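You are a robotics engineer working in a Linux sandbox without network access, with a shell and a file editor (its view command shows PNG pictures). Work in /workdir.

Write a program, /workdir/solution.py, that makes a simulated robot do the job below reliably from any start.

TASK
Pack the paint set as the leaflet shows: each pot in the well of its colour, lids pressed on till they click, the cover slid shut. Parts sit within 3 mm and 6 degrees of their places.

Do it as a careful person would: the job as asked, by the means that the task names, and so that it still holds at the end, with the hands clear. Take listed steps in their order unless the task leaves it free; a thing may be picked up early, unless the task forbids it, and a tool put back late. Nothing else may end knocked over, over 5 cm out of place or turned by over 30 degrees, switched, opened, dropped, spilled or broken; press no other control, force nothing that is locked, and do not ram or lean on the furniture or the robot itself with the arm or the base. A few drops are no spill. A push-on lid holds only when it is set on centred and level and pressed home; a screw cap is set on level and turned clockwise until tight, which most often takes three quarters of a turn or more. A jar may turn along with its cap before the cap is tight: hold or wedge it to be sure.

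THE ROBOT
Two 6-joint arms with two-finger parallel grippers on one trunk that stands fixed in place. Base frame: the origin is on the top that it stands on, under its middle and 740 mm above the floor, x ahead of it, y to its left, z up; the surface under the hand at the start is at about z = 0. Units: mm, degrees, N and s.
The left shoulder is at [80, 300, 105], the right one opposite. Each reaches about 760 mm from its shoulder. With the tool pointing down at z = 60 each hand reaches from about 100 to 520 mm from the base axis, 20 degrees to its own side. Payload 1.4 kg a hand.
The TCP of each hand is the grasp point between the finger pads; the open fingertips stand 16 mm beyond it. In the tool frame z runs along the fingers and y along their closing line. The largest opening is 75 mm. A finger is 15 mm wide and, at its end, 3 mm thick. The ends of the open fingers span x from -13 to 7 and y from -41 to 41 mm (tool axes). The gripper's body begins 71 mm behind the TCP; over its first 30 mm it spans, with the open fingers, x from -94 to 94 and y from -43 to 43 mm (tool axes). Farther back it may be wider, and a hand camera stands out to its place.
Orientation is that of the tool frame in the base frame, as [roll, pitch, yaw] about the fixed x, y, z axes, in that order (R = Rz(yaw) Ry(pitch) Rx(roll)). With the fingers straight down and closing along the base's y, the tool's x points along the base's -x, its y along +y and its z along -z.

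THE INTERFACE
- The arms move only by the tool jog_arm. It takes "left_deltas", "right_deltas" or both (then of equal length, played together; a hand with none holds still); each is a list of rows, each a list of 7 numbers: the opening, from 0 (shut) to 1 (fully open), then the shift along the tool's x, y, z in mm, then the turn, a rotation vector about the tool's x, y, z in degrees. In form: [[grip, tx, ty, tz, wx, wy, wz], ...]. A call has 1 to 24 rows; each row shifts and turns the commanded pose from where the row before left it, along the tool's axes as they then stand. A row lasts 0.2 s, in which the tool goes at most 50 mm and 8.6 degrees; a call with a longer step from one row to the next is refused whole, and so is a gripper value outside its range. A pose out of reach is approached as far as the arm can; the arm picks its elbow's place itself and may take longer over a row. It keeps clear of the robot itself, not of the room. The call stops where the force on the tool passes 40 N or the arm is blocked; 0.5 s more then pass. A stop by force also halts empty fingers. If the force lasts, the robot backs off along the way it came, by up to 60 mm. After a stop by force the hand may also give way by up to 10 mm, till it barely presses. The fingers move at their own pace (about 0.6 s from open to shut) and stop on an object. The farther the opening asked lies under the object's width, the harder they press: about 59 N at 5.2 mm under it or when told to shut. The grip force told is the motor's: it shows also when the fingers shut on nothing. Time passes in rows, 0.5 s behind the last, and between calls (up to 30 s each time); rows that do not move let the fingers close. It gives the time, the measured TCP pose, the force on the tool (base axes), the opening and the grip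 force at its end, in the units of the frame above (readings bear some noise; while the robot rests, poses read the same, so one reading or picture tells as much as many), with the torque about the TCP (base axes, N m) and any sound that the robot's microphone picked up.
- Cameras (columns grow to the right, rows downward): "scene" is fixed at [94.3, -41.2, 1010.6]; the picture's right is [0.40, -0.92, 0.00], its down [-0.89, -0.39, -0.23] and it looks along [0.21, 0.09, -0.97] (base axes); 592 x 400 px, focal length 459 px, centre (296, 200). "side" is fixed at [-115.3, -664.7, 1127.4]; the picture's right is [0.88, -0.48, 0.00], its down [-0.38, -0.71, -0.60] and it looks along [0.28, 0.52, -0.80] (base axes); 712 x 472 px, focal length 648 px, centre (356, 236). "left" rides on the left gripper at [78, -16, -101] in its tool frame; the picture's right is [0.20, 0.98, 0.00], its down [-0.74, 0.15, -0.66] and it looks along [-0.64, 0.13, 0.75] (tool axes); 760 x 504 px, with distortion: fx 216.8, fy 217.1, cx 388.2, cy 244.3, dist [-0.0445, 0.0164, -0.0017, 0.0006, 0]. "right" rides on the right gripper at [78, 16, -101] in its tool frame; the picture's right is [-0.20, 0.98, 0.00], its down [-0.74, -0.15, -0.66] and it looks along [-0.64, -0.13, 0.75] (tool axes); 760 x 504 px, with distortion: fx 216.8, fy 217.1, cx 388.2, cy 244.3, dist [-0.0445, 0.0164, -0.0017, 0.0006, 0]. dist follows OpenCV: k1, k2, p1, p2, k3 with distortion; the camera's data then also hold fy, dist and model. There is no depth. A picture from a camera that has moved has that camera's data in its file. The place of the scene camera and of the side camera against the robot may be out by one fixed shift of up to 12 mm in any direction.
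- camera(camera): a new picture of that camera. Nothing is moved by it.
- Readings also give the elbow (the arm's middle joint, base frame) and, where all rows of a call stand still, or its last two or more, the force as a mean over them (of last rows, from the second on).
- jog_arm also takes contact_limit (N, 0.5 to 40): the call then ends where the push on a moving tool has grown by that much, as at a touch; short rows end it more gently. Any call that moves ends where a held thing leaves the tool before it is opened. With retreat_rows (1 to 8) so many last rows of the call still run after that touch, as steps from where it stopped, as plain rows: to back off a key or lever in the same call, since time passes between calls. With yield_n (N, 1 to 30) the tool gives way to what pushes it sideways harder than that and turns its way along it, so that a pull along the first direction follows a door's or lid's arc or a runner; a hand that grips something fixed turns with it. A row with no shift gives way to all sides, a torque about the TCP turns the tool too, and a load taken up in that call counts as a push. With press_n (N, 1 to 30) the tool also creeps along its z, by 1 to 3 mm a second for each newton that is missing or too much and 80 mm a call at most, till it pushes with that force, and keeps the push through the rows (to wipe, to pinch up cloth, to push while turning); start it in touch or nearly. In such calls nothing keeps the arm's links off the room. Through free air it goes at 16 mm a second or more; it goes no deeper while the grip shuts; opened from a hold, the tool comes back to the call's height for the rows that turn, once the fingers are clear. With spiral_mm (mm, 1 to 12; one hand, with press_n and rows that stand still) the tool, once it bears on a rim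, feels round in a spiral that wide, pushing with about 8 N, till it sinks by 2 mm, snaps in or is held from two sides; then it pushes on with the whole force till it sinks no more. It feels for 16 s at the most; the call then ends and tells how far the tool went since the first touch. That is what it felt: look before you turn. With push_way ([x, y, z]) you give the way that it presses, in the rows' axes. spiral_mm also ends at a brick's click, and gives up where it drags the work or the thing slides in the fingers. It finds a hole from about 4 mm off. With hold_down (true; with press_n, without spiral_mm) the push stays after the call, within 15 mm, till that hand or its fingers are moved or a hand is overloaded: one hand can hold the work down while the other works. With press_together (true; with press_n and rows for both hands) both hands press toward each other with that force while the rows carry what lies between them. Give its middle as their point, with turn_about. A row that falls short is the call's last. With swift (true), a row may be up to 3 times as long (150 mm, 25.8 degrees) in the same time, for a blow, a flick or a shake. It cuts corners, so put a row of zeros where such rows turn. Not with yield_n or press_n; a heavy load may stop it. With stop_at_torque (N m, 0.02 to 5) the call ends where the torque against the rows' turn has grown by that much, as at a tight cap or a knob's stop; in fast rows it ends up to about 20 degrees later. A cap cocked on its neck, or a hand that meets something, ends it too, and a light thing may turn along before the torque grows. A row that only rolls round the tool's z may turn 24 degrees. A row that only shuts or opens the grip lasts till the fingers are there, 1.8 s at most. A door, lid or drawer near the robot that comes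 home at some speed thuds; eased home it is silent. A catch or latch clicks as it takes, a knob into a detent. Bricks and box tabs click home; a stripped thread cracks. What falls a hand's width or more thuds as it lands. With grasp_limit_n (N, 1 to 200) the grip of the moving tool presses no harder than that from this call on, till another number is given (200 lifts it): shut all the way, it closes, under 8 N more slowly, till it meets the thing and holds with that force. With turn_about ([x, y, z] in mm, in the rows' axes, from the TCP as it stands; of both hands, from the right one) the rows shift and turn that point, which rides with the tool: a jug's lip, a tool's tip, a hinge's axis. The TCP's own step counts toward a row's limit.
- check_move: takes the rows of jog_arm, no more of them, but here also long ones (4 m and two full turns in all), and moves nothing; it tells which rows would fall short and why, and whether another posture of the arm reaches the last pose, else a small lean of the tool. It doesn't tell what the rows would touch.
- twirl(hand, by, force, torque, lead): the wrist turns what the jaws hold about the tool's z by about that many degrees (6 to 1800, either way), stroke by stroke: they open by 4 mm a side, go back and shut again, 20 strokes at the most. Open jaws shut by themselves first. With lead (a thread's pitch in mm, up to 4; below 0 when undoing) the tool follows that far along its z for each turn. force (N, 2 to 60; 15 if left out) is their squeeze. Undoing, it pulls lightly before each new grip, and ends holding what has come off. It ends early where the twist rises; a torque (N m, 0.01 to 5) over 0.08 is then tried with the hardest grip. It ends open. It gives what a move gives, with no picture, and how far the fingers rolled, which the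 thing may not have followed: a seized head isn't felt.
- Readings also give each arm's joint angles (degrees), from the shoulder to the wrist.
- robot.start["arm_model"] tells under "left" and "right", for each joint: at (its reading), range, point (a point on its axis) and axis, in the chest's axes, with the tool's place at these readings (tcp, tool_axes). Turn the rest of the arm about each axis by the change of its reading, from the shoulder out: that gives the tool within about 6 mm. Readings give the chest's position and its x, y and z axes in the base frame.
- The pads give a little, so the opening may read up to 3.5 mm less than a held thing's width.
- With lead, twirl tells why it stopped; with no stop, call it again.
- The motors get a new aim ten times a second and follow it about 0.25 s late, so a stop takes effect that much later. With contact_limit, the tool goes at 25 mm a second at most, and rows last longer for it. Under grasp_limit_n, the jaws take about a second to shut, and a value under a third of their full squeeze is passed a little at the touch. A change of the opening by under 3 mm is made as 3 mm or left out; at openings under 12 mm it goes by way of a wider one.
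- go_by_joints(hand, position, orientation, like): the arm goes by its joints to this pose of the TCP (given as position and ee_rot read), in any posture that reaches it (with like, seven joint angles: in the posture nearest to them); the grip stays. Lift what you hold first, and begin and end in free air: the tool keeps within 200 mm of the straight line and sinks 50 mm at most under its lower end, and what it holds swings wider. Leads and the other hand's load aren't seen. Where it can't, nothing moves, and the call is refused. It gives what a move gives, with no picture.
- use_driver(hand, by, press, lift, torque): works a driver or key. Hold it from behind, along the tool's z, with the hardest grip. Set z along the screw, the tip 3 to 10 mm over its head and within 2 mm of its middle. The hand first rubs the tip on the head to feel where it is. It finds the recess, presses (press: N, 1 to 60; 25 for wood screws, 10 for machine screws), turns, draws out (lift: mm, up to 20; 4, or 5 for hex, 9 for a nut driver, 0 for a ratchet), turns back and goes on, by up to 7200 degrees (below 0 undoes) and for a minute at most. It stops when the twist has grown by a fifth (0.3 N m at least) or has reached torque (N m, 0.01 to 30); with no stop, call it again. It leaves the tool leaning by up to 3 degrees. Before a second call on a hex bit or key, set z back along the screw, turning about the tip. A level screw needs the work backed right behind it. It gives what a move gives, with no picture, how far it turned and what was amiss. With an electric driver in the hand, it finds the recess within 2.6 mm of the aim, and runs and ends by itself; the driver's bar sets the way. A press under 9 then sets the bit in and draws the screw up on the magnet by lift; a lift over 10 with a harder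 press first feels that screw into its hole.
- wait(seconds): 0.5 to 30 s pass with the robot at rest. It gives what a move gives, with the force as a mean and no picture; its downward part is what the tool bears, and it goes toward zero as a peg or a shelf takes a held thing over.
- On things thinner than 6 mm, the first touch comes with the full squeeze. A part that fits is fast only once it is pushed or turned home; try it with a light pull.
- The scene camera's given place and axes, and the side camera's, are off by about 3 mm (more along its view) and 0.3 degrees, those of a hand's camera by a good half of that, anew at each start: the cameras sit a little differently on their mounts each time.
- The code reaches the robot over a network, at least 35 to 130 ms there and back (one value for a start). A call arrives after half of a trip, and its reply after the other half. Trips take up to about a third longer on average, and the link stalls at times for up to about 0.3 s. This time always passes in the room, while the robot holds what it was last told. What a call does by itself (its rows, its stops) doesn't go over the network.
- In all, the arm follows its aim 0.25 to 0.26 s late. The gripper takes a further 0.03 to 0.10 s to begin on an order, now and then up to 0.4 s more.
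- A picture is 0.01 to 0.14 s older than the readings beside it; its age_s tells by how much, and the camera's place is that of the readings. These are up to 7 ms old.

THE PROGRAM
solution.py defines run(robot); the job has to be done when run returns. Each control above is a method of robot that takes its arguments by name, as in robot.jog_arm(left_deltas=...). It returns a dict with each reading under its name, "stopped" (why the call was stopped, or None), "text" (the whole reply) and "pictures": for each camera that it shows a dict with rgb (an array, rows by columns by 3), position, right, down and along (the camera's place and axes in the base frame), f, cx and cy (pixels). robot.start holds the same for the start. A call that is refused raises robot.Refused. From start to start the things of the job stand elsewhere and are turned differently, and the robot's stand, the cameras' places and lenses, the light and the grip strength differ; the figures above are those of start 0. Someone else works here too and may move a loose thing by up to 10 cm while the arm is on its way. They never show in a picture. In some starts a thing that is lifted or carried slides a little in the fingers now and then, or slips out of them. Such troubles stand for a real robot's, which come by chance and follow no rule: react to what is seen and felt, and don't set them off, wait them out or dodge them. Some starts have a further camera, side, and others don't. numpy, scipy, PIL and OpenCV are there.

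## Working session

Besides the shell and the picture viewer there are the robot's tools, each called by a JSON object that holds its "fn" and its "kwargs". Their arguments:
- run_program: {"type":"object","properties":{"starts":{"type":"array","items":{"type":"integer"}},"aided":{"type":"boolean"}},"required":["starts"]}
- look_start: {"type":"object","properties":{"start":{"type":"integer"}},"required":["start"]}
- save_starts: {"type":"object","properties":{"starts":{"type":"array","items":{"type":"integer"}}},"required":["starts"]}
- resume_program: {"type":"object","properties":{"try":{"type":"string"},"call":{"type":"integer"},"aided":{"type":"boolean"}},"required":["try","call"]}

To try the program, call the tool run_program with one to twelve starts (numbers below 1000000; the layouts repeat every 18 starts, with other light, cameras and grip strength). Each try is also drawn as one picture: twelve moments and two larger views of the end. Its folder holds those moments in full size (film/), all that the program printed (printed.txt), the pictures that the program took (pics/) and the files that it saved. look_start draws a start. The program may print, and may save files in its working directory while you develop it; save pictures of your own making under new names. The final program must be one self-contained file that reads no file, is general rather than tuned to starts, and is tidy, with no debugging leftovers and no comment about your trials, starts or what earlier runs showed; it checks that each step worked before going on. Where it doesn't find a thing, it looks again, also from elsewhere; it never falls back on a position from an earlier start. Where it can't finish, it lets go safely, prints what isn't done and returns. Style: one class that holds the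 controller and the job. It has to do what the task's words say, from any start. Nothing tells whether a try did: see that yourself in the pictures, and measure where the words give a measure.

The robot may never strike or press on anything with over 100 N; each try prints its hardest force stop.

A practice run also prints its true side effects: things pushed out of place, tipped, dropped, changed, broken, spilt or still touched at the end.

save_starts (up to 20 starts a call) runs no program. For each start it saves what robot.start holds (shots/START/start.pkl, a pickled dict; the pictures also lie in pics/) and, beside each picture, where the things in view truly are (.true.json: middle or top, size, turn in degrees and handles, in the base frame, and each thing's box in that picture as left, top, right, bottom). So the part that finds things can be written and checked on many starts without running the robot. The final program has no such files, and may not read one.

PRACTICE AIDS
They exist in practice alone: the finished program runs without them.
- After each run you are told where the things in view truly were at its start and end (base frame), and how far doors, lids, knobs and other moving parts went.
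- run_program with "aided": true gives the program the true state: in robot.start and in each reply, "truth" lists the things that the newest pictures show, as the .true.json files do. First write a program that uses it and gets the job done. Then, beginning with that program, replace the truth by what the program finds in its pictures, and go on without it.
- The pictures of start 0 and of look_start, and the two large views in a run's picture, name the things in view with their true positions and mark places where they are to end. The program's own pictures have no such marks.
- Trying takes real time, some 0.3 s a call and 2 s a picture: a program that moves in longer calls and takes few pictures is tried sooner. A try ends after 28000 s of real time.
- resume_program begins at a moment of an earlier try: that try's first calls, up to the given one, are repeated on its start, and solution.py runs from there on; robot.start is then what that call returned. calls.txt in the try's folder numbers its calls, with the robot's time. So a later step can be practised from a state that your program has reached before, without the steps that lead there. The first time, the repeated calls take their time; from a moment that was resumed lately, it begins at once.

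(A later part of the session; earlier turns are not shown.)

```bash
cd /workdir; ls; ls w src; wc src/*.py
```

```text
pics
runs
shots
solution.py
src
start0
w
src:
p0_head.py
p1_geom.py
p2_shapes.py
p3_vision.py
p4_robot.py

w:
D7.pkl
a.png
a5.py
a6.py
a7.py
a8.py
b.png
b1.py
b2.py
b3.py
b4.py
b5.py
bg
c1.py
cal.pkl
common.py
cov.py
d1.txt
d2.txt
dbg.py
dbg2.py
dev.py
dev2.py
dev3.py
dry.py
dry0.py
dry1.py
dry2.py
dry3.py
dry4.py
dry5.py
dryall.sh
e1.py
e2.py
e3.py
e4.py
e5.py
e6.py
e7.py
e8.py
e9.py
ed.py
exp10.py
exp11.py
exp12.py
exp13.py
exp14.py
exp15.py
exp16.py
exp17.py
exp18.py
exp19.py
exp2.py
exp20.py
exp3.py
exp4.py
exp5.py
exp6.py
exp7.py
exp8.py
exp9.py
f1.py
f1.txt
f10.py
f2.py
f3.py
f4.py
f5.py
f6.py
f7.py
f8.py
f9.py
fit.py
g1.py
g2.py
h0.png
h1.png
h1.py
h10.png
h2.py
h3.py
h4.py
h5.py
h6.py
h7.png
k1.py
kin.pkl
kin.py
kp.py
l1.py
l2.py
l3.py
lay.py
lf.py
lib.py
lidfit.py
lidfit2.py
lidzoom.py
m.png
m1.png
m1.py
m2.py
mk.sh
none.py
ov.py
p4_old.py
p4_v6.py
pf.py
pf2.py
q1.py
r.png
s1.py
sc0.png
sc1.png
sc2.png
show.py
sm.py
t1.py
t2.py
t3.py
t4.py
t5.py
t6.py
t7.py
tab.py
v1.py
views.pkl
views2.pkl
views3.pkl
why.py
x1.py
x_lean.py
z1.py
z2.py
z3.py
    9    42   328 src/p0_head.py
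  195  1103  8511 src/p1_geom.py
  240  1768 11988 src/p2_shapes.py
  219  1683 12664 src/p3_vision.py
  963  6027 52402 src/p4_robot.py
 1626 10623 85893 total
```

View /workdir/w/m.png

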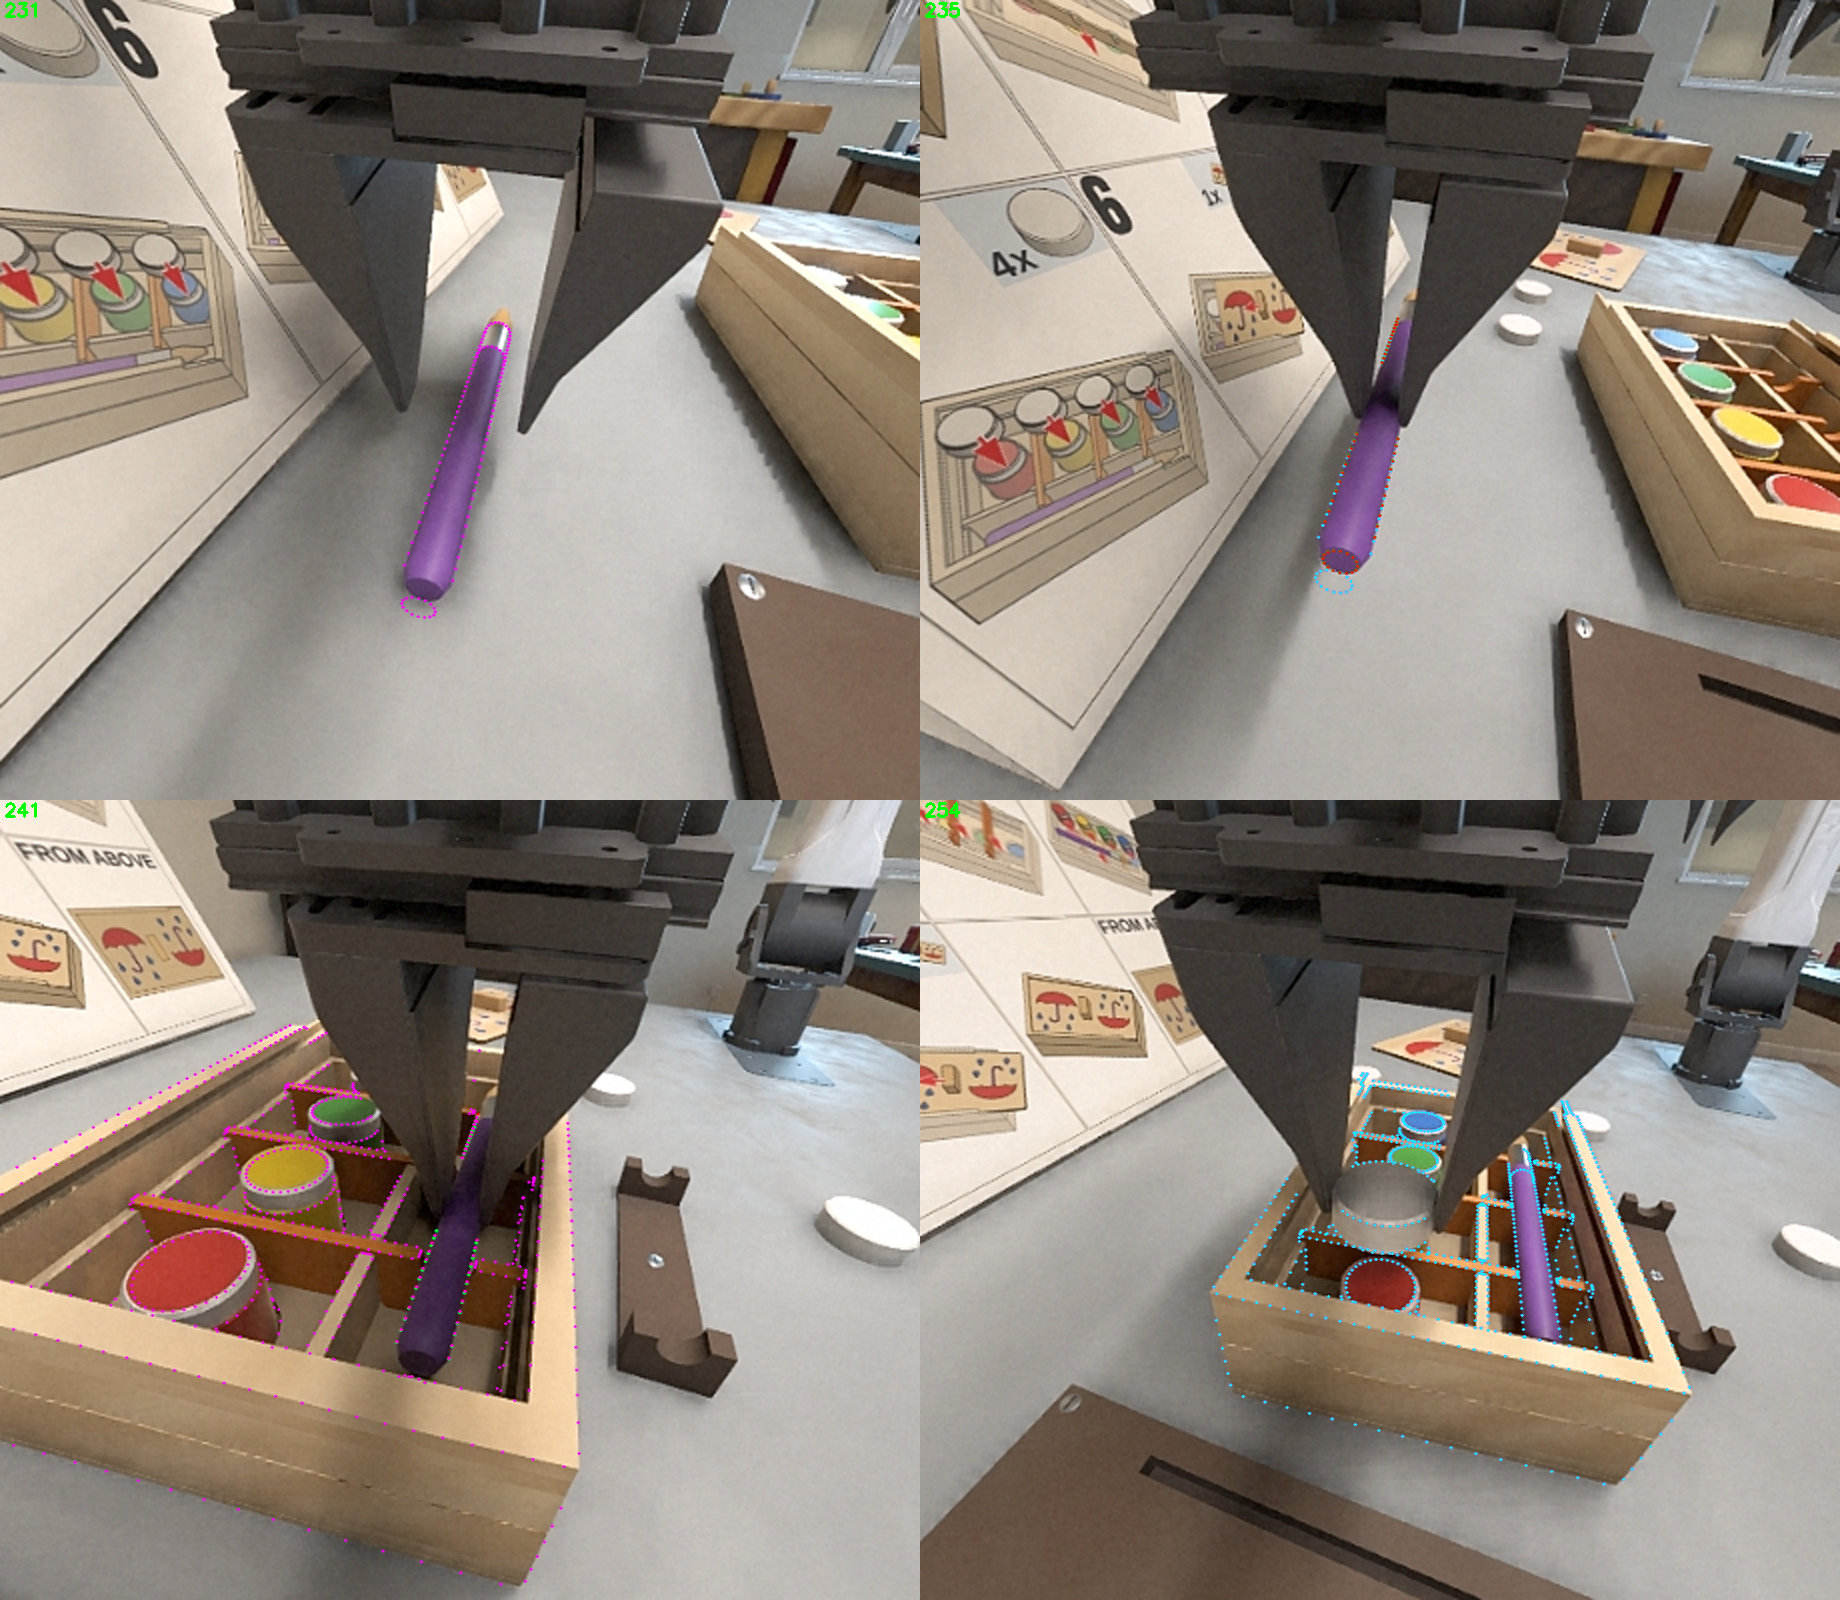

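```bash
cd /workdir; cat src/p0_head.py src/p2_shapes.py; cat w/show.py
```

```text
"""Packs the paint set: dividers, pots, brush, lids and cover, in the leaflet's order."""
from types import SimpleNamespace as Record

import cv2
import numpy as np
from scipy.ndimage import median_filter
from scipy.optimize import least_squares
from scipy.spatial import ConvexHull
from scipy.spatial.transform import Rotation


# ---------------------------------------------------------------- shapes

TABLE, WHITE, DARK, WOOD, BROWN, ORANGE, RED, YELLOW, GREEN, BLUE, PURPLE, OTHER, UNSEEN, AROUND = range(14)
PAINTS = {"red": RED, "yellow": YELLOW, "green": GREEN, "blue": BLUE}
FLOOR, WELL_FLOOR, LEDGE, SHELF, RIM = 10.0, 4.0, 29.0, 44.0, 53.0
WELL_X, WELL_Y = (-64.5, -21.5, 21.5, 64.5), 20.0
SLOT_X, SLOT_Y = (-43.0, 0.0, 43.0), -16.0
BRUSH_Y = -37.0


def solid(corners, colour=DARK):
    """Convex body; a face is a row of outward normal and offset."""
    corners = np.asarray(corners, float)
    return Record(corners=corners, faces=np.unique(ConvexHull(corners).equations.round(6), axis=0), colour=colour)


def box(xs, ys, zs, colour=WOOD):
    return solid(grid(xs, ys, zs), colour)


def circle(radius, z, count=14):
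    return apply(turn(2, np.arange(count) * 360 / count), [[radius, 0, z]])[:, 0]


def drum(radius, low, high, colour, top_radius=None):
    return solid(np.vstack([circle(radius, low), circle(top_radius or radius, high)]), colour)


def moved(pose, solids):
    back = inv(pose)
    return [Record(corners=apply(pose, s.corners), faces=s.faces @ back, colour=s.colour) for s in solids]


def line(*corners, step=4.0):
    """Edge samples along a polyline: rows of a point, the stretch it stands for, and a radius (0 for a sharp edge)."""
    rows = []
    for a, b in zip(np.array(corners[:-1], float), np.array(corners[1:], float)):
        length = np.linalg.norm(b - a)
        count = max(2, round(length / step))
        rows += [[*(a + (b - a) * (k + 0.5) / count), *(b - a) / count, 0.0] for k in range(count)]
    return np.array(rows)


def ring(radius, z, count=36):
    points = circle(radius, z, count)
    return np.column_stack([points, np.cross([0, 0, 2 * np.pi / count], points), np.zeros(count)])


def flanks(radius, low, high, step=2.5):
    """Samples of the two outlines of a cylinder about z, which depend on where it is seen from."""
    rows = line((0, 0, low), (0, 0, high), step=step)
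    return np.vstack([rows + np.eye(7)[6] * side * radius for side in (-1, 1)])


def moved_edges(pose, edges):
    return np.column_stack([apply(pose, edges[:, :3]), edges[:, 3:6] @ pose[:3, :3].T, edges[:, 6]])


def shape_of(solids, edges, colour, period):
    """A model: period is the turn in degrees after which it looks the same, 0 for a round thing."""
    corners = np.vstack([s.corners for s in solids])
    return Record(solids=solids, edges=np.vstack(edges), colour=colour, period=period,
                  low=corners.min(0), high=corners.max(0))


def laid(shape, height, middle=0.0):
    """A round shape on its side: its axis runs along x at a height."""
    pose = at(-middle, 0, height) @ turn(1, 90)
    return shape_of(moved(pose, shape.solids), [moved_edges(pose, shape.edges)], shape.colour, 360)


def case_shape():
    """The case: x points to its open end and y to the side of the wells."""
    solids = [box((-88, 88), (-58, 58), (0, FLOOR)), box((-95, -88), (-65, 65), (0, RIM)),
              box((88, 95), (-62, 62), (0, SHELF))]
    edges = [line((66, -65, RIM), (-95, -65, RIM), (-95, 65, RIM), (66, 65, RIM), (66, 57.8, RIM), (-87.8, 57.8, RIM),
                  (-87.8, -57.8, RIM), (66, -57.8, RIM), (66, -65, RIM)),
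             line((66, -57.8, SHELF), (87.85, -57.8, SHELF), (87.85, 57.8, SHELF), (66, 57.8, SHELF)),
             line((95, -60, SHELF), (95, 60, SHELF)),
             line((-95, -65, 0), (95, -65, 0), (95, 65, 0), (-95, 65, 0), (-95, -65, 0), step=8)]
    for s in (-1, 1):
        solids += [box((-95, 66), (s * 58, s * 65), (0, RIM)), box((66, 95), (s * 58, s * 62), (0, SHELF)),
                   box((66, 95), (s * 62, s * 65), (0, 49)), box((-88, 88), (s * 55, s * 58), (0, LEDGE)),
                   box((s * 85, s * 88), (-58, 58), (0, LEDGE))]
        edges += [line((68, s * y, 49.1), (95, s * y, 49.1)) for y in (62.1, 65)]
        edges += [line((s * 95, y, 2), (s * 95, y, SHELF), step=7) for y in (-65, 65)]
        for z in (FLOOR, LEDGE):
            edges += [line((x - 17, s * 54.9, z), (x + 17, s * 54.9, z), step=6) for x in WELL_X]
            edges += [line((s * 84.9, a, z), (s * 84.9, b, z), step=6) for a, b in ((-50, -20), (-12, 50))]
        for side in (-2.3, 2.3):
            edges += [line((x + side, s * 54.9, 12), (x + side, s * 54.9, 27)) for x in SLOT_X]
            edges += [line((s * 84.9, SLOT_Y + side, 12), (s * 84.9, SLOT_Y + side, 27))]
    for x, colour in zip(WELL_X, PAINTS.values()):
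        solids += moved(at(x, WELL_Y), [drum(15, FLOOR - 1, FLOOR + 0.1, colour)])
        edges += [moved_edges(at(x, WELL_Y), ring(15.7, FLOOR, 24))]
    return shape_of(solids, edges, WOOD, 360)


def divider_shape(half, notches, colour):
    """A strip along x; a notch in its top is given by its middle and its half width."""
    stops = [-half] + [x + s * wide for x, wide in notches for s in (-1, 1)] + [half]
    solids = [box(span, (-2, 2), (0, 11 if k % 2 else 22), colour) for k, span in enumerate(zip(stops, stops[1:]))]
    edges = [line((s * half, y, 2), (s * half, y, 22), step=2) for s in (-1, 1) for y in (-2.1, 2.1)]
    for a, b in zip(stops[::2], stops[1::2]):
        edges += [line((a, y, 22), (b, y, 22), step=3) for y in (-2.15, 2.15)]
        edges += [line((x, -1.5, 22), (x, 1.5, 22), step=0.7) for x in (a, b)]
    return shape_of(solids, edges, colour, 180 if len(notches) > 1 else 360)


def rack_shape():
    """The plate that holds the dividers; its origin lies under the long one."""
    outline = line((-97, -116, 10), (97, -116, 10), (97, 12, 10), (-97, 12, 10), (-97, -116, 10), step=5)
    return shape_of([box((-97, 97), (-116, 12), (0, 10), BROWN)], [outline], BROWN, 360)


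def pot_shape(colour):
    solids = [drum(14.8, 0, 24.2, colour), drum(13.9, 24.2, 30.6, WHITE), drum(12.3, 30.6, 31.4, colour)]
    edges = [ring(14.6, 0.5), ring(13.85, 24.25), ring(12.25, 31.4), flanks(14.7, 3, 22, 3.5)]
    return shape_of(solids, edges, colour, 0)


def lid_shape():
    return shape_of([drum(16, 0, 10, WHITE)], [ring(16.05, 0), ring(16.05, 10, 48), flanks(16, 1, 9)], WHITE, 0)


def brush_shape():
    """The brush lies along x with its bristles ahead."""
    solids = [drum(5.8, -75, 28.5, PURPLE), drum(5.6, 28.5, 50.5, OTHER), drum(5.8, 50.5, 76, WOOD, 2.5)]
    edges = [flanks(5.9, -69, 49, 3), ring(5.9, 28.5, 20), ring(5.8, 50.5, 20), ring(3.8, -75.5, 16), ring(1.8, 75.5, 8)]
    return laid(shape_of(solids, edges, PURPLE, 0), 6)


def cover_shape():
    solids = [box((-93, 93), (-61, 61), (0, 3.8)), box((-6.2, 6.2), (-20, 20), (3.8, 19))]
    canopy = [(-50 + 31 * np.cos(a), 11 + 24 * np.sin(a), z) for a in np.linspace(0, np.pi, 7) for z in (3, 3.9)]
    solids += [solid(apply(at(yaw=yaw), canopy), RED) for yaw in (0, 180)]
    edges = [line(*[(x * a, y * b, z) for a, b in ((1, 1), (-1, 1), (-1, -1), (1, -1), (1, 1))], step=3)
             for x, y, z in ((93, 61, 3.8), (93, 61, 0), (6.4, 20.1, 19))]
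    return shape_of(solids, edges, WOOD, 180)


def leaflet_shape():
    """The leaflet leans back from its foot, which runs along y."""
    corners = [(0, -212, 0), (0, 212, 0), (140, 212, 264), (140, -212, 264)]
    board = solid(corners + [(x + 3, y, z) for x, y, z in corners], WHITE)
    prop = solid(np.array(corners + [(200, -212, 0), (200, 212, 0)]) * (1, 0.9, 1), OTHER)
    return shape_of([board, *moved(at(2), [prop])], [line(*corners, corners[0], step=6)], WHITE, 360)


def bench_solids():
    """What stands round the rack, in its frame: the brush rest, the side table, and the other kit with its leaflet."""
    return [box((-124, -96), (-301, -203), (0, 4), OTHER), box((-124, -96), (-301, -290), (0, 21), OTHER),
            box((-124, -96), (-214, -203), (0, 21), OTHER), box((-500, 500), (-1400, -772), (0, 150), OTHER),
            box((-125, 110), (125, 460), (0, 36), OTHER), box((-125, 110), (450, 900), (0, 125), OTHER),
            *moved(at(190, 310), leaflet_shape().solids)]


def stand_solids(bases):
    """The camera pole and the feet of the arms."""
    solids = [drum(48, 0, 70, OTHER), solid(np.vstack([circle(27, 60), circle(27, 600) - (180, 0, 0)]), OTHER)]
    for base in bases:
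        solids += moved(at(*base), [box((-37, 37), (-101, 101), (0, 4), OTHER), drum(42, 0, 110, OTHER)])
    return solids


def arm_solids(frames):
    """Ample hulls of an arm's upper arm, forearm and hand."""
    shoulder, elbow, end, _, tool = frames
    knob = grid((-48, 48), (-48, 48), (-48, 48))
    hand = np.vstack([grid((-95, 105), (-60, 60), (-60, -140)), grid((-15, 10), (-45, 45), [16])])
    return [solid(np.vstack([apply(a, knob), apply(b, points)]), OTHER)
            for a, b, points in ((shoulder, elbow, knob), (elbow, end, knob), (end, tool, hand))]


def finger_shape(width):
    """The two fingers in the tool frame at an opening."""
    solids, edges = [], []
    for s in (-1, 1):
        y = s * width / 2
        solids += [solid([(x, y + s * thick, z) for z, xs, most in ((16, (-7, 7), 2.5), (-57, (-56, 7), 22))
                          for x in xs for thick in (0, most)])]
        edges += [line((8, y + s * 1.2, 12), (6.4, y + s * 9.8, -22), step=2),
                  line((-9.5, y, 12), (-31.5, y, -22), step=2)]
    return shape_of(solids, edges, DARK, 360)


def hand_balls(links, width):
    """Centres in the tool frame and radii of balls that fill the fingers, palm, camera and wrist, at openings."""
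    balls = [(x, s * thick / 2, z, thick / 2, s / 2)
             for z, back, thick in ((15, -6, 2.5), (8, -11, 3.5), (0, -17, 5), (-10, -23, 7), (-22, -30, 10), (-38, -38, 17))
             for x in np.linspace(back, 7 - thick / 2, 3) for s in (-1, 1)]
    balls += [(x, y, -80, 24, 0) for x in (-70, -40, -10) for y in (-38, 0, 38)]
    camera = ((45, 0, -115, 24), (82, 16, -115, 27), (100, 2, -96, 13), (98, 32, -96, 13))
    balls += [(x, -np.sign(links.base[1]) * y, z, radius, 0) for x, y, z, radius in camera]
    balls = np.array(balls + [(-44, 0, z, 46, 0) for z in (-125, -165, -205, -245)])
    return balls[:, :3] + np.multiply.outer(width, np.outer(balls[:, 4], (0, 1, 0))), balls[:, 3]


def block_of(shape, pose):
    """A block a little larger than a shape at a pose."""
    return moved(pose, [box(*zip(shape.low - 3, shape.high + (3, 3, 0)))])[0]


def footprint(shape):
    """Points that fill a shape's outline just above the table."""
    return grid(*[np.linspace(a, b, int((b - a) / 35) + 2) for a, b in zip(shape.low[:2], shape.high[:2])], [3])


def joined(shape, parts):
    """A shape together with other shapes at poses in its frame."""
    solids = shape.solids + [s for other, pose in parts for s in moved(pose, other.solids)]
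    edges = [shape.edges] + [moved_edges(pose, other.edges) for other, pose in parts]
    return shape_of(solids, edges, shape.colour, shape.period)


def entry_depths(eye, rays, solids, shrink=0.0):
    """For each solid and ray, how many ray lengths from the eye the ray enters it; infinity where it misses."""
    depths = np.full((len(solids) + 1, len(rays)), np.inf)
    for row, body in zip(depths, solids):
        rate = rays @ body.faces[:, :3].T + 1e-12
        crossing = -(body.faces @ [*eye, 1] + shrink) / rate
        enter, leave = np.where(rate < 0, crossing, 0).max(1), np.where(rate > 0, crossing, np.inf).min(1)
        row[enter < leave] = enter[enter < leave]
    return depths


def hidden(eye, points, solids):
    return entry_depths(eye, points - eye, solids, 0.3).min(0) < 1


def clearance(points, solids, within=40.0):
    """Distance of points from the nearest solid, negative inside; capped at within."""
    flat = points.reshape(-1, 3)
    least = np.full(len(flat), within)
    for body in solids:
        near = np.flatnonzero(((flat > body.corners.min(0) - within) & (flat < body.corners.max(0) + within)).all(1))
        least[near] = np.minimum(least[near], (flat[near] @ body.faces[:, :3].T + body.faces[:, 3]).max(1))
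    return least.reshape(points.shape[:-1])
from lib import *
# usage: show.py run n1,n2,.. [scale] [box]
def picof(run,n):
    ns=[int(l.split()[0]) for l in open(run+'/calls.txt') if l.strip().endswith('camera')]
    fs=sorted([f for f in glob.glob(run+'/pics/*.png') if '/000_' not in f],key=lambda f:int(f.split('/')[-1].split('_')[0]))
    return pic(fs[ns.index(n)-len(ns)][:-4])
def getview(run,e):
    p=picof(run,e['n'])
    hand=moved(e['tool'],finger_shape(e['w']).solids+[box((-62,12),(-62,62),(-95,-55))]) if e['tool'] is not None else ()
    return view_of(p,e['pose'],hand),p
def rundir(r): return glob.glob(f'/workdir/runs/{r}*')[0] if '_' not in r else f'/workdir/runs/{r}'
if __name__=='__main__':
    run=rundir(sys.argv[1]); L=pickle.load(open(run+'/log.pkl','rb'))['log']; ims=[]
    s=float(sys.argv[3]) if len(sys.argv)>3 else 1.5; box_=eval(sys.argv[4]) if len(sys.argv)>4 else (170,0,590,340)
    for n in map(int,sys.argv[2].split(',')):
        es=[e for e in L if e['n']==n]
        if not es:
            p=picof(run,n); im=overlay(view_of(p,camera_pose(p)),[],s,box_,rgb=p['rgb'],gamma=.8)
        else:
            v,p=getview(run,es[0]); im=overlay(v,[(e['shape'],e['fit'].pose,e['blockers']) for e in es],s,box_,rgb=p['rgb'],gamma=.8)
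        cv2.putText(im,str(n),(4,16),0,.6,(0,255,0),2); ims.append(im)
    montage(ims,'m.png',max(1,min(len(ims),int(1900/ims[0].shape[1]))),1,False)
```

```bash
cd /workdir; cat src/p3_vision.py; cat src/p1_geom.py
```

```text
# ---------------------------------------------------------------- pictures

def camera_pose(picture):
    pose = at(*picture["position"])
    pose[:3, :3] = Rotation.from_matrix(np.column_stack([picture[k] for k in ("right", "down", "along")])).as_matrix()
    return pose


def view_of(picture, pose, hand=()):
    """A picture with its camera's pose and a colour label for each pixel; the solids in hand are masked out."""
    rgb = np.asarray(picture["rgb"], np.float32)
    shift = 0.0 if "dist" in picture else -0.5
    view = Record(pose=pose, eye=pose[:3, 3], rgb=cv2.GaussianBlur(rgb, (0, 0), 0.7), size=np.array(rgb.shape[1::-1]),
                  focal=np.array([picture["f"], picture.get("fy", picture["f"])]),
                  centre=np.array([picture["cx"], picture["cy"]]) + shift,
                  dist=np.array(picture.get("dist", np.zeros(5)), float))
    mask = np.zeros(rgb.shape[:2], np.uint8)
    for body in hand:
        cv2.fillConvexPoly(mask, cv2.convexHull(project(view, body.corners)[0].round().astype(np.int32)), 1)
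    labels, view.light = colour_labels(view)
    view.labels = np.where(cv2.dilate(mask, np.ones((5, 5))), UNSEEN, labels).astype(np.uint8)
    return view


def project(view, points):
    """Pixels of points in the base frame, and whether they lie in the picture."""
    local = (points - view.eye) @ view.pose[:3, :3]
    depth = np.maximum(local[..., 2], 1.0)
    x, y = np.clip(local[..., 0] / depth, -3, 3), np.clip(local[..., 1] / depth, -3, 3)
    k1, k2, p1, p2, k3 = view.dist
    r2 = x * x + y * y
    gain = 1 + r2 * (k1 + r2 * (k2 + r2 * k3))
    bent = x * gain + 2 * p1 * x * y + p2 * (r2 + 2 * x * x), y * gain + 2 * p2 * x * y + p1 * (r2 + 2 * y * y)
    pixels = np.stack(bent, -1) * view.focal + view.centre
    return pixels, (local[..., 2] > 10) & (r2 < 4.5) & ((pixels > 2) & (pixels < view.size - 3)).all(-1)


def colours_at(view, points):
    """Colour labels and brightness at points in the base frame."""
    pixels, inside = project(view, points)
    columns, rows = np.moveaxis(np.where(inside[..., None], pixels + 0.5, 0).astype(int), -1, 0)
    return np.where(inside, view.labels[rows, columns], UNSEEN), view.light[rows, columns]


def colour_labels(view):
    """Colour classes and brightness after a white balance on the grey table; white counts as table here."""
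    pixels, inside = project(view, grid(range(0, 480, 6), range(-600, 500, 6), [0]))
    samples = view.rgb[pixels[inside, 1].astype(int), pixels[inside, 0].astype(int)]
    samples = samples[(np.ptp(samples, axis=1) < 0.2 * samples.max(1)) & (samples.max(1) > 70)]
    grey = np.median(samples, 0) if len(samples) > 30 else np.full(3, 135.0)
    hue, sat, value = cv2.split(cv2.cvtColor(view.rgb / grey.astype(np.float32), cv2.COLOR_RGB2HSV))
    neutral = (sat < 0.2) | (sat * value < 0.07)
    rules = [(neutral & (value > 0.42), TABLE), (neutral, DARK),
             ((hue < 11) | (hue > 335), RED), ((hue < 26.5) & (sat > 0.52), ORANGE),
             ((hue < 26.5) & (value < 0.75), BROWN), ((hue < 39) | ((hue < 65) & (sat < 0.4)), WOOD),
             (hue < 65, YELLOW), (hue < 150, GREEN), (hue < 195, OTHER), (hue < 245, BLUE), (hue < 310, PURPLE)]
    return np.select(*zip(*rules), OTHER), value


def swatches(shape, eye):
    """What colours a shape shows to an eye in its own frame: points, labels, and a table that scores what is seen."""
    random = np.random.default_rng(0)
    aims = [random.uniform(shape.low - (7, 7, 0), shape.high + (7, 7, 0), (260, 3))]
    aims += [random.dirichlet(np.full(len(s.corners), 0.3), 14) @ s.corners
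             for s in shape.solids if s.colour != shape.colour]
    aims += [random.uniform(shape.low, shape.high, (40, 3)) * keep + bound * (1 - keep) + out * (1 - keep)
             for keep in 1 - np.eye(3)[:2] for bound, out in ((shape.low, -4), (shape.high, 4))]
    rays = np.vstack(aims) - eye
    depths = entry_depths(eye, rays, shape.solids)
    hit = np.isfinite(depths.min(0))
    colours = np.array([s.colour for s in shape.solids] + [AROUND])
    labels = np.where(hit, colours[depths.argmin(0)], AROUND)
    points = eye + rays * np.where(hit, depths.min(0), 1.0)[:, None]
    scores = np.eye(AROUND + 1)
    scores[AROUND] = 0.6
    scores[AROUND, [TABLE, shape.colour]] = 1.0, 0.0
    scores[:, [DARK, UNSEEN]] = 0.45
    return points[labels != OTHER], labels[labels != OTHER], scores


def colour_match(view, poses, points, labels, scores):
    """How well poses agree with the picture's colours, from 0 to 1; white is what outshines the table around."""
    seen, light = colours_at(view, apply(poses, points))
    ground = (seen == TABLE) & (labels == AROUND)
    level = ((light * ground).sum(-1, keepdims=True) + 1) / (ground.sum(-1, keepdims=True) + 1)
    seen = np.where((seen == TABLE) & (light > 1.17 * level), WHITE, seen)
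    weights = np.bincount(labels)[labels] ** -0.6
    return scores[labels, seen] @ weights / weights.sum()


def best_offset(score, spread, rounds, count):
    """Cross-entropy search for the offset with the highest score, starting from a normal spread about zero."""
    random, mean, cov = np.random.default_rng(0), np.zeros(len(spread)), spread
    for _ in range(rounds):
        trials = random.multivariate_normal(mean, cov, count, method="eigh")
        elite = trials[np.argsort(score(trials))[-count // 10:]]
        mean, cov = elite.mean(0), 0.8 * np.cov(elite.T) + 0.2 * cov
    return mean


def fit_colours(view, shape, pose, spread, blockers=()):
    """The pose near a given one that best matches the picture's colours, and its score."""
    for scale in (1.0, 0.15):
        points, labels, scores = swatches(shape, apply(inv(pose), [view.eye])[0])
        free = ~hidden(view.eye, apply(pose, points), blockers)
        if free.sum() < 20:
            return pose, 0.0
        match = lambda poses: colour_match(view, poses, points[free], labels[free], scores)
        pose = pose @ motion(best_offset(lambda six: match(pose @ motion(six)), spread * scale, 6, 160))
    return pose, np.interp(free[labels != AROUND].mean(), (0, 0.95), (0.45, match(pose)))


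def find(view, shape, blockers, allowed):
    """The best few upright places on the table for a shape, as (score, pose); allowed filters points in the base frame."""
    size = shape.high - shape.low
    cell = np.clip(size[:2].mean() / 8, 5, 18)
    xs, ys = np.arange(-60, 640, cell), np.arange(-900, 620, cell)
    seeds = grid(xs, ys, [size[2] * 0.8])
    seen, light = colours_at(view, seeds)
    if shape.colour == WHITE:
        level = median_filter(light.reshape(len(xs), len(ys)), 11).ravel()
        seen = np.where((seen == TABLE) & (light > 1.15 * level), WHITE, seen)
    free = lambda points: allowed(points) & (clearance(points, blockers) > 1) & ~hidden(view.eye, points, blockers)
    seeds = seeds[seen == shape.colour]
    seeds = seeds[free(seeds)]
    if not len(seeds):
        return []
    seeds = seeds[::len(seeds) // 1200 + 1]
    poses = at(seeds[:, :1], seeds[:, 1:2], 0, np.arange(0, shape.period or 1, 12)).reshape(-1, 4, 4)
    points, labels, scores = swatches(shape, np.array([0, 0, 3000.0]))
    score = np.concatenate([colour_match(view, part, points[::2], labels[::2], scores)
                            for part in np.array_split(poses, len(poses) // 1500 + 1)])
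    found = []
    while len(found) < 4 and score.max() > 0.4:
        best = poses[score.argmax()]
        pose, value = fit_colours(view, shape, best, spread_of(cell, cell, 0, 0, 0, 7 * bool(shape.period)), blockers)
        found += [(value, pose)] * bool(free(raised(pose, size[2] * 0.8)[None, :3, 3])[0])
        score[(gap(poses, best) < 0.7 * size[:2].max()) & (np.abs(wrap(yaw_of(poses) - yaw_of(best))) < 40)] = 0
    return sorted(found, key=lambda entry: -entry[0])


def visible_edges(view, shape, pose, blockers):
    """Edge samples that the camera can see: points and stretches in the shape's frame."""
    eye = apply(inv(pose), [view.eye])[0]
    points, stretch, radius = shape.edges[:, :3], shape.edges[:, 3:6], shape.edges[:, 6:]
    along = stretch / np.linalg.norm(stretch, axis=1, keepdims=True)
    across = np.cross(along, eye - points)
    distance = np.linalg.norm(across, axis=1, keepdims=True) + 1e-9
    across, share = across / distance, np.clip(radius / distance, -1, 1)
    points = points + radius * (across * np.sqrt(1 - share ** 2) + np.cross(across, along) * share)
    placed = apply(pose, points)
    seen = ~hidden(eye, points, shape.solids) & ~hidden(view.eye, placed, blockers) & (colours_at(view, placed)[0] != UNSEEN)
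    seen &= distance[:, 0] > 0.25 * np.linalg.norm(eye - points, axis=1)
    return points[seen], stretch[seen]


def edge_profiles(view, pose, points, stretch, offsets):
    """For each edge sample: the colour contrast across it at pixel offsets, its rate with the pose, and its weight."""
    pixels = project(view, apply(pose, points))[0]
    tangent = (project(view, apply(pose, points + 0.1 * stretch))[0] - pixels) * 10
    length = np.linalg.norm(tangent, axis=1) + 1e-9
    tangent /= length[:, None]
    normal = tangent[:, ::-1] * (-1, 1)
    rates = ((project(view, apply(pose @ motion(np.eye(6) * 0.01), points))[0] - pixels) * normal).sum(-1).T / 0.01
    steps = np.concatenate([[offsets[0] - 0.5], offsets, [offsets[-1] + 0.5]])
    maps = [(pixels[:, None] + steps[:, None] * normal[:, None] + side * tangent[:, None]).astype(np.float32)
            for side in (-1.2, 0, 1.2)]
    colour = np.mean([cv2.remap(view.rgb, m, None, cv2.INTER_CUBIC, borderMode=cv2.BORDER_REPLICATE) for m in maps], 0)
    weights = np.minimum(length / 2.5, 1)
    return np.linalg.norm(colour[:, 2:] - colour[:, :-2], axis=2), rates, weights * min(1, 80 / weights.sum())


def snap_to_edges(view, shape, pose, prior, trust, blockers):
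    """Draws a pose onto the nearest edges in the picture, held back by the prior pose."""
    offsets = np.arange(-6, 7) / 2
    fit = Record(pose=prior, spread=inv(trust), count=0, share=0.0, score=-np.inf)
    for _ in range(3):
        points, stretch = visible_edges(view, shape, pose, blockers)
        if len(points) < 12:
            return fit
        contrast, rates, worth = edge_profiles(view, pose, points, stretch, offsets)
        left, middle, right = contrast[:, :-2], contrast[:, 1:-1], contrast[:, 2:]
        peaks = (middle >= left) & (middle > right) & (middle > 4)
        index = np.arange(len(points)), (peaks * np.minimum(middle, 25) * np.exp(-offsets[1:-1] ** 2 / 4)).argmax(1)
        a, b, c = left[index], middle[index], right[index]
        miss = offsets[1:-1][index[1]] + np.clip(0.25 * (a - c) / np.minimum(a - 2 * b + c, -1e-6), -0.5, 0.5)
        six, away = np.zeros(6), six_of(inv(prior) @ pose)
        for _ in range(5):
            weights = worth * peaks[index] * b / (b + 6) / (0.3 ** 2 + 0.5 * (miss - rates @ six) ** 2)
            normal = trust + rates.T @ (weights[:, None] * rates)
            six = np.linalg.solve(normal, rates.T @ (weights * miss) - trust @ away)
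        pose, miss = pose @ motion(six), miss - rates @ six
    score = 3 * worth @ (peaks[index] * b / (b + 12) * np.exp(-miss ** 2)) - 0.5 * (six + away) @ trust @ (six + away)
    share = np.average(peaks[index] & (np.abs(miss) < 0.8), weights=worth)
    return Record(pose=pose, spread=inv(normal), count=len(points), share=share, score=score)


def fit_edges(view, shape, prior, spread, blockers=(), start=None):
    """Pose of a shape from its edges, given a prior pose and its covariance in mm and degrees along the shape's axes.

    The result holds the pose, its covariance, the number of edge samples in sight and the share of them found.
    """
    trust = inv(spread + 1e-6 * np.eye(6))
    pose, roam = (prior, spread) if start is None else (start, inv(trust + np.diag([0.1, 0.1, 0.1, 0.3, 0.3, 0.3])))
    starts = [pose]
    points, stretch = visible_edges(view, shape, pose, blockers)
    if len(points) >= 12:
        contrast, rates, worth = edge_profiles(view, pose, points, stretch, np.arange(-32, 33) / 2)
        strength = cv2.GaussianBlur(contrast / (contrast + 12), (0, 0), 1.0, sigmaY=0.01)
        rows, away = np.arange(len(points)), six_of(inv(prior) @ pose)

        def score(six):
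            columns = np.clip(six @ rates.T * 2 + 32.5, 0, 64).astype(int)
            return 3 * strength[rows, columns] @ worth - 0.5 * ((six + away) @ trust * (six + away)).sum(1)

        starts += [pose @ motion(best_offset(score, roam * scale, 10, 600)) for scale in (1.0, 0.3)]
    return max((snap_to_edges(view, shape, pose, prior, trust, blockers) for pose in starts), key=lambda fit: fit.score)


# ---------------------------------------------------------------- rigid motions

def turn(axis, degrees):
    """Rotation about axis 0, 1 or 2 as a 4 x 4 pose; an array of angles gives an array of poses."""
    angle = np.radians(degrees)
    i, j = (axis + 1) % 3, (axis + 2) % 3
    pose = np.tile(np.eye(4), np.shape(angle) + (1, 1))
    pose[..., i, i] = pose[..., j, j] = np.cos(angle)
    pose[..., j, i] = np.sin(angle)
    pose[..., i, j] = -np.sin(angle)
    return pose


def at(x=0.0, y=0.0, z=0.0, yaw=0.0):
    """Level pose, or poses, at a place."""
    x, y, z, yaw = np.broadcast_arrays(x, y, z, yaw)
    pose = turn(2, yaw)
    pose[..., :3, 3] = np.stack([x, y, z], -1)
    return pose


def motion(six):
    """Pose, or poses, from a shift in mm and a rotation vector in degrees."""
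    six = np.asarray(six, float)
    pose = at(six[..., 0], six[..., 1], six[..., 2])
    pose[..., :3, :3] = Rotation.from_rotvec(six[..., 3:], degrees=True).as_matrix()
    return pose


def six_of(pose):
    return np.concatenate([pose[..., :3, 3], Rotation.from_matrix(pose[..., :3, :3]).as_rotvec(degrees=True)], -1)


def inv(pose):
    return np.linalg.inv(pose)


def apply(pose, points):
    return np.asarray(points, float) @ np.swapaxes(pose[..., :3, :3], -1, -2) + pose[..., None, :3, 3]


def raised(pose, height):
    return at(z=height) @ pose


def spread_of(*sigmas):
    """Covariance of a pose from its uncertainty along and about three axes."""
    return np.diag(np.square(np.array(sigmas, float)))


def spread_at(pose, spread):
    """The same uncertainty, told for a frame that is fixed at pose in the first one."""
    rates = six_of(inv(pose) @ motion(np.eye(6) * 0.01) @ pose).T / 0.01
    return rates @ spread @ rates.T


def yaw_of(pose):
    return np.degrees(np.arctan2(pose[..., 1, 0], pose[..., 0, 0]))


def tilt_of(pose):
    return np.degrees(np.arccos(np.clip(pose[..., 2, 2], -1, 1)))


def levelled(pose, z=0.0):
    return at(pose[0, 3], pose[1, 3], z, yaw_of(pose))


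def gap(a, b):
    """Horizontal distance between poses."""
    return np.linalg.norm(a[..., :2, 3] - b[..., :2, 3], axis=-1)


def wrap(degrees):
    return (degrees + 180) % 360 - 180


def grid(*axes):
    return np.stack([g.ravel() for g in np.meshgrid(*axes, indexing="ij")], -1).astype(float)


# ---------------------------------------------------------------- arm kinematics

DOWN = np.diag([-1.0, 1.0, -1.0, 1.0])


def hold_at(x, y, z, heading, lean):
    """Tool pose that has its pads on a point; the camera looks along heading and the fingers lean that way."""
    return at(x, y, z, heading) @ DOWN @ turn(1, -np.asarray(lean, float)) @ at(z=-10)


def read_pose(reply, name):
    pose = at(*reply[name + "_position"])
    pose[:3, :3] = Rotation.from_euler("xyz", reply[name + "_ee_rot"], degrees=True).as_matrix()
    return pose


def arm_links(start, name):
    """Link lengths and joint ranges of an arm: a swivel, three hinges, a wrist swing and a roll."""
    model, chest, used = start["arm_model"][name], np.array(start["chest position"]), [0, 1, 3, 4, 5, 6]
    points, axes = np.array(model["point"])[used] + chest, np.array(model["axis"])[used]
    tool = at(*(model["tcp"] + chest))
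    tool[:3, :3] = Rotation.from_matrix(np.transpose(model["tool_axes"])).as_matrix()
    wrist = points[5] + axes[5] * ((points[4] - points[5]) @ axes[5])
    links = Record(base=points[0, :2], shoulder=(np.linalg.norm(points[1, :2] - points[0, :2]), points[1, 2]),
                   upper=np.linalg.norm(points[2] - points[1]), fore=np.linalg.norm(points[3] - points[2]),
                   drop=np.linalg.norm(wrist - points[3]), crank=apply(inv(tool), [wrist])[0])
    angles = joint_angles(links, tool)
    sense = np.sign([axes[0, 2], *axes[1:4, 1], axes[4, 0], axes[5, 2]])
    travel = np.array(model["range"])[used] - np.array(model["at"])[used, None]
    links.limits = np.sort(angles[:, None] + sense[:, None] * travel, axis=1)
    return links


def joint_frames(links, angles):
    """Poses of the shoulder, elbow, forearm's end, wrist and tool."""
    a = np.moveaxis(np.asarray(angles, float), -1, 0)
    shoulder = at(*links.base, 0, a[0]) @ at(links.shoulder[0], 0, links.shoulder[1]) @ turn(1, a[1])
    elbow = shoulder @ at(links.upper) @ turn(1, a[2])
    end = elbow @ at(links.fore) @ turn(1, a[3])
    wrist = end @ at(z=-links.drop) @ turn(0, a[4])
    return shoulder, elbow, end, wrist, wrist @ turn(2, a[5]) @ DOWN @ at(*-links.crank)


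def tool_pose(links, angles):
    return joint_frames(links, angles)[-1]


def joint_angles(links, pose):
    """Elbow-up joint angles in degrees for tool poses; NaN beyond the arm's length."""
    wrist = pose[..., :3, :3] @ links.crank + pose[..., :3, 3]
    dx, dy = wrist[..., 0] - links.base[0], wrist[..., 1] - links.base[1]
    swivel = np.arctan2(dy, dx)
    m = turn(2, -np.degrees(swivel)) @ pose @ DOWN
    pitch = np.arctan2(m[..., 0, 2], m[..., 2, 2])
    swing = np.arcsin(np.clip(-m[..., 1, 2], -1, 1))
    roll = np.arctan2(m[..., 1, 0], m[..., 1, 1])
    out = np.hypot(dx, dy) + links.drop * np.sin(pitch) - links.shoulder[0]
    up = wrist[..., 2] + links.drop * np.cos(pitch) - links.shoulder[1]
    cosine = (out ** 2 + up ** 2 - links.upper ** 2 - links.fore ** 2) / (2 * links.upper * links.fore)
    elbow = np.where(np.abs(cosine) < 1, np.arccos(np.clip(cosine, -1, 1)), np.nan)
    lift = -np.arctan2(up, out) - np.arctan2(links.fore * np.sin(elbow), links.upper + links.fore * np.cos(elbow))
    return np.degrees(np.stack([swivel, lift, elbow, pitch - lift - elbow, swing, roll], -1))


def room(links, angles):
    """Degrees left to the nearest joint limit, with a stretched elbow counted as one; negative when out of reach."""
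    left = np.minimum(angles - links.limits[:, 0], links.limits[:, 1] - angles).min(-1)
    return np.nan_to_num(np.minimum(left, 0.6 * (angles[..., 2] - 12)), nan=-99)


def body_gap(links, angles):
    """Roughly how far the hand stays from where the robot stops short of its own upper arm, base plate, pole and other arm."""
    shoulder, _, end, _, tool = joint_frames(links, angles)
    balls = np.array([(80, 20, -139, 20), (46, 13, -94, 17), (-9, 28, -13, 16), (-9, -28, -13, 16),
                      (-22, 43, -80, 28), (-22, -43, -80, 28), (-75, 0, -127, 62), (-46, 0, -247, 46)])
    centres = apply(tool, balls[:, :3] * (1, -np.sign(links.base[1]), 1))
    beside = apply(inv(shoulder), centres)
    x, y, z = np.moveaxis(centres, -1, 0)
    gaps = [np.linalg.norm(beside - np.clip(beside, 0, (links.upper, 0, 0)), axis=-1) - 50,
            np.max([np.abs(x - links.base[0]) - 40, np.abs(y - links.base[1]) - 100, z - 38], 0),
            np.hypot(x - 37 + 0.35 * z, y) - 29, np.maximum(np.hypot(x, y) - 51, z - 31),
            np.hypot(x - links.base[0], y + links.base[1]) - 75]
    return np.minimum((np.min(gaps, 0) - balls[:, 3]).min(-1), gap(end, at(*links.base * (1, -1))) - 140)


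def bearing(links, pose):
    """Direction in degrees from an arm's base to a pose."""
    return np.degrees(np.arctan2(pose[..., 1, 3] - links.base[1], pose[..., 0, 3] - links.base[0]))


def arc(links, start, goal, share, height, dip, swing):
    """Tool poses on a way round the arm's base that rises, draws in and swings forward; a level load stays level."""
    ends = np.array([start, goal])
    swivel = bearing(links, ends)
    heading = np.degrees(np.arctan2(-ends[:, 0, 1], ends[:, 1, 1]))
    rest = inv(at(*ends[:, :3, 3].T, heading)) @ ends
    values = np.column_stack([swivel, np.linalg.norm(ends[:, :2, 3] - links.base, axis=1), ends[:, 2, 3],
                              wrap(heading - swivel)])
    swivel, radius, z, heading = (values[0] + np.outer(share, values[1] - values[0])).T
    bulge = np.minimum(1, 1.6 * np.sin(np.pi * share))
    radius = radius - bulge * np.clip(radius - 190, 0, dip)
    swivel = swivel - bulge * np.clip(swivel, -swing, swing)
    poses = at(*links.base, 0, swivel) @ at(radius, 0, z + bulge * height, heading)
    return poses @ rest[0] @ motion(np.outer(share, six_of(inv(rest[0]) @ rest[1])))


def sag(angles):
    """Degrees by which the links bend under their weight, unseen by the motors."""
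    lift, fore, pitch = np.moveaxis(np.radians(np.cumsum(angles[..., 1:4], -1)), -1, 0)
    zero = np.zeros_like(lift)
    return np.stack([zero, np.cos(lift) + 0.25 * np.cos(fore) - 0.3 * np.sin(pitch),
                     0.25 * np.cos(fore) - 0.3 * np.sin(pitch), -0.7 * np.sin(pitch), zero, zero], -1)
```

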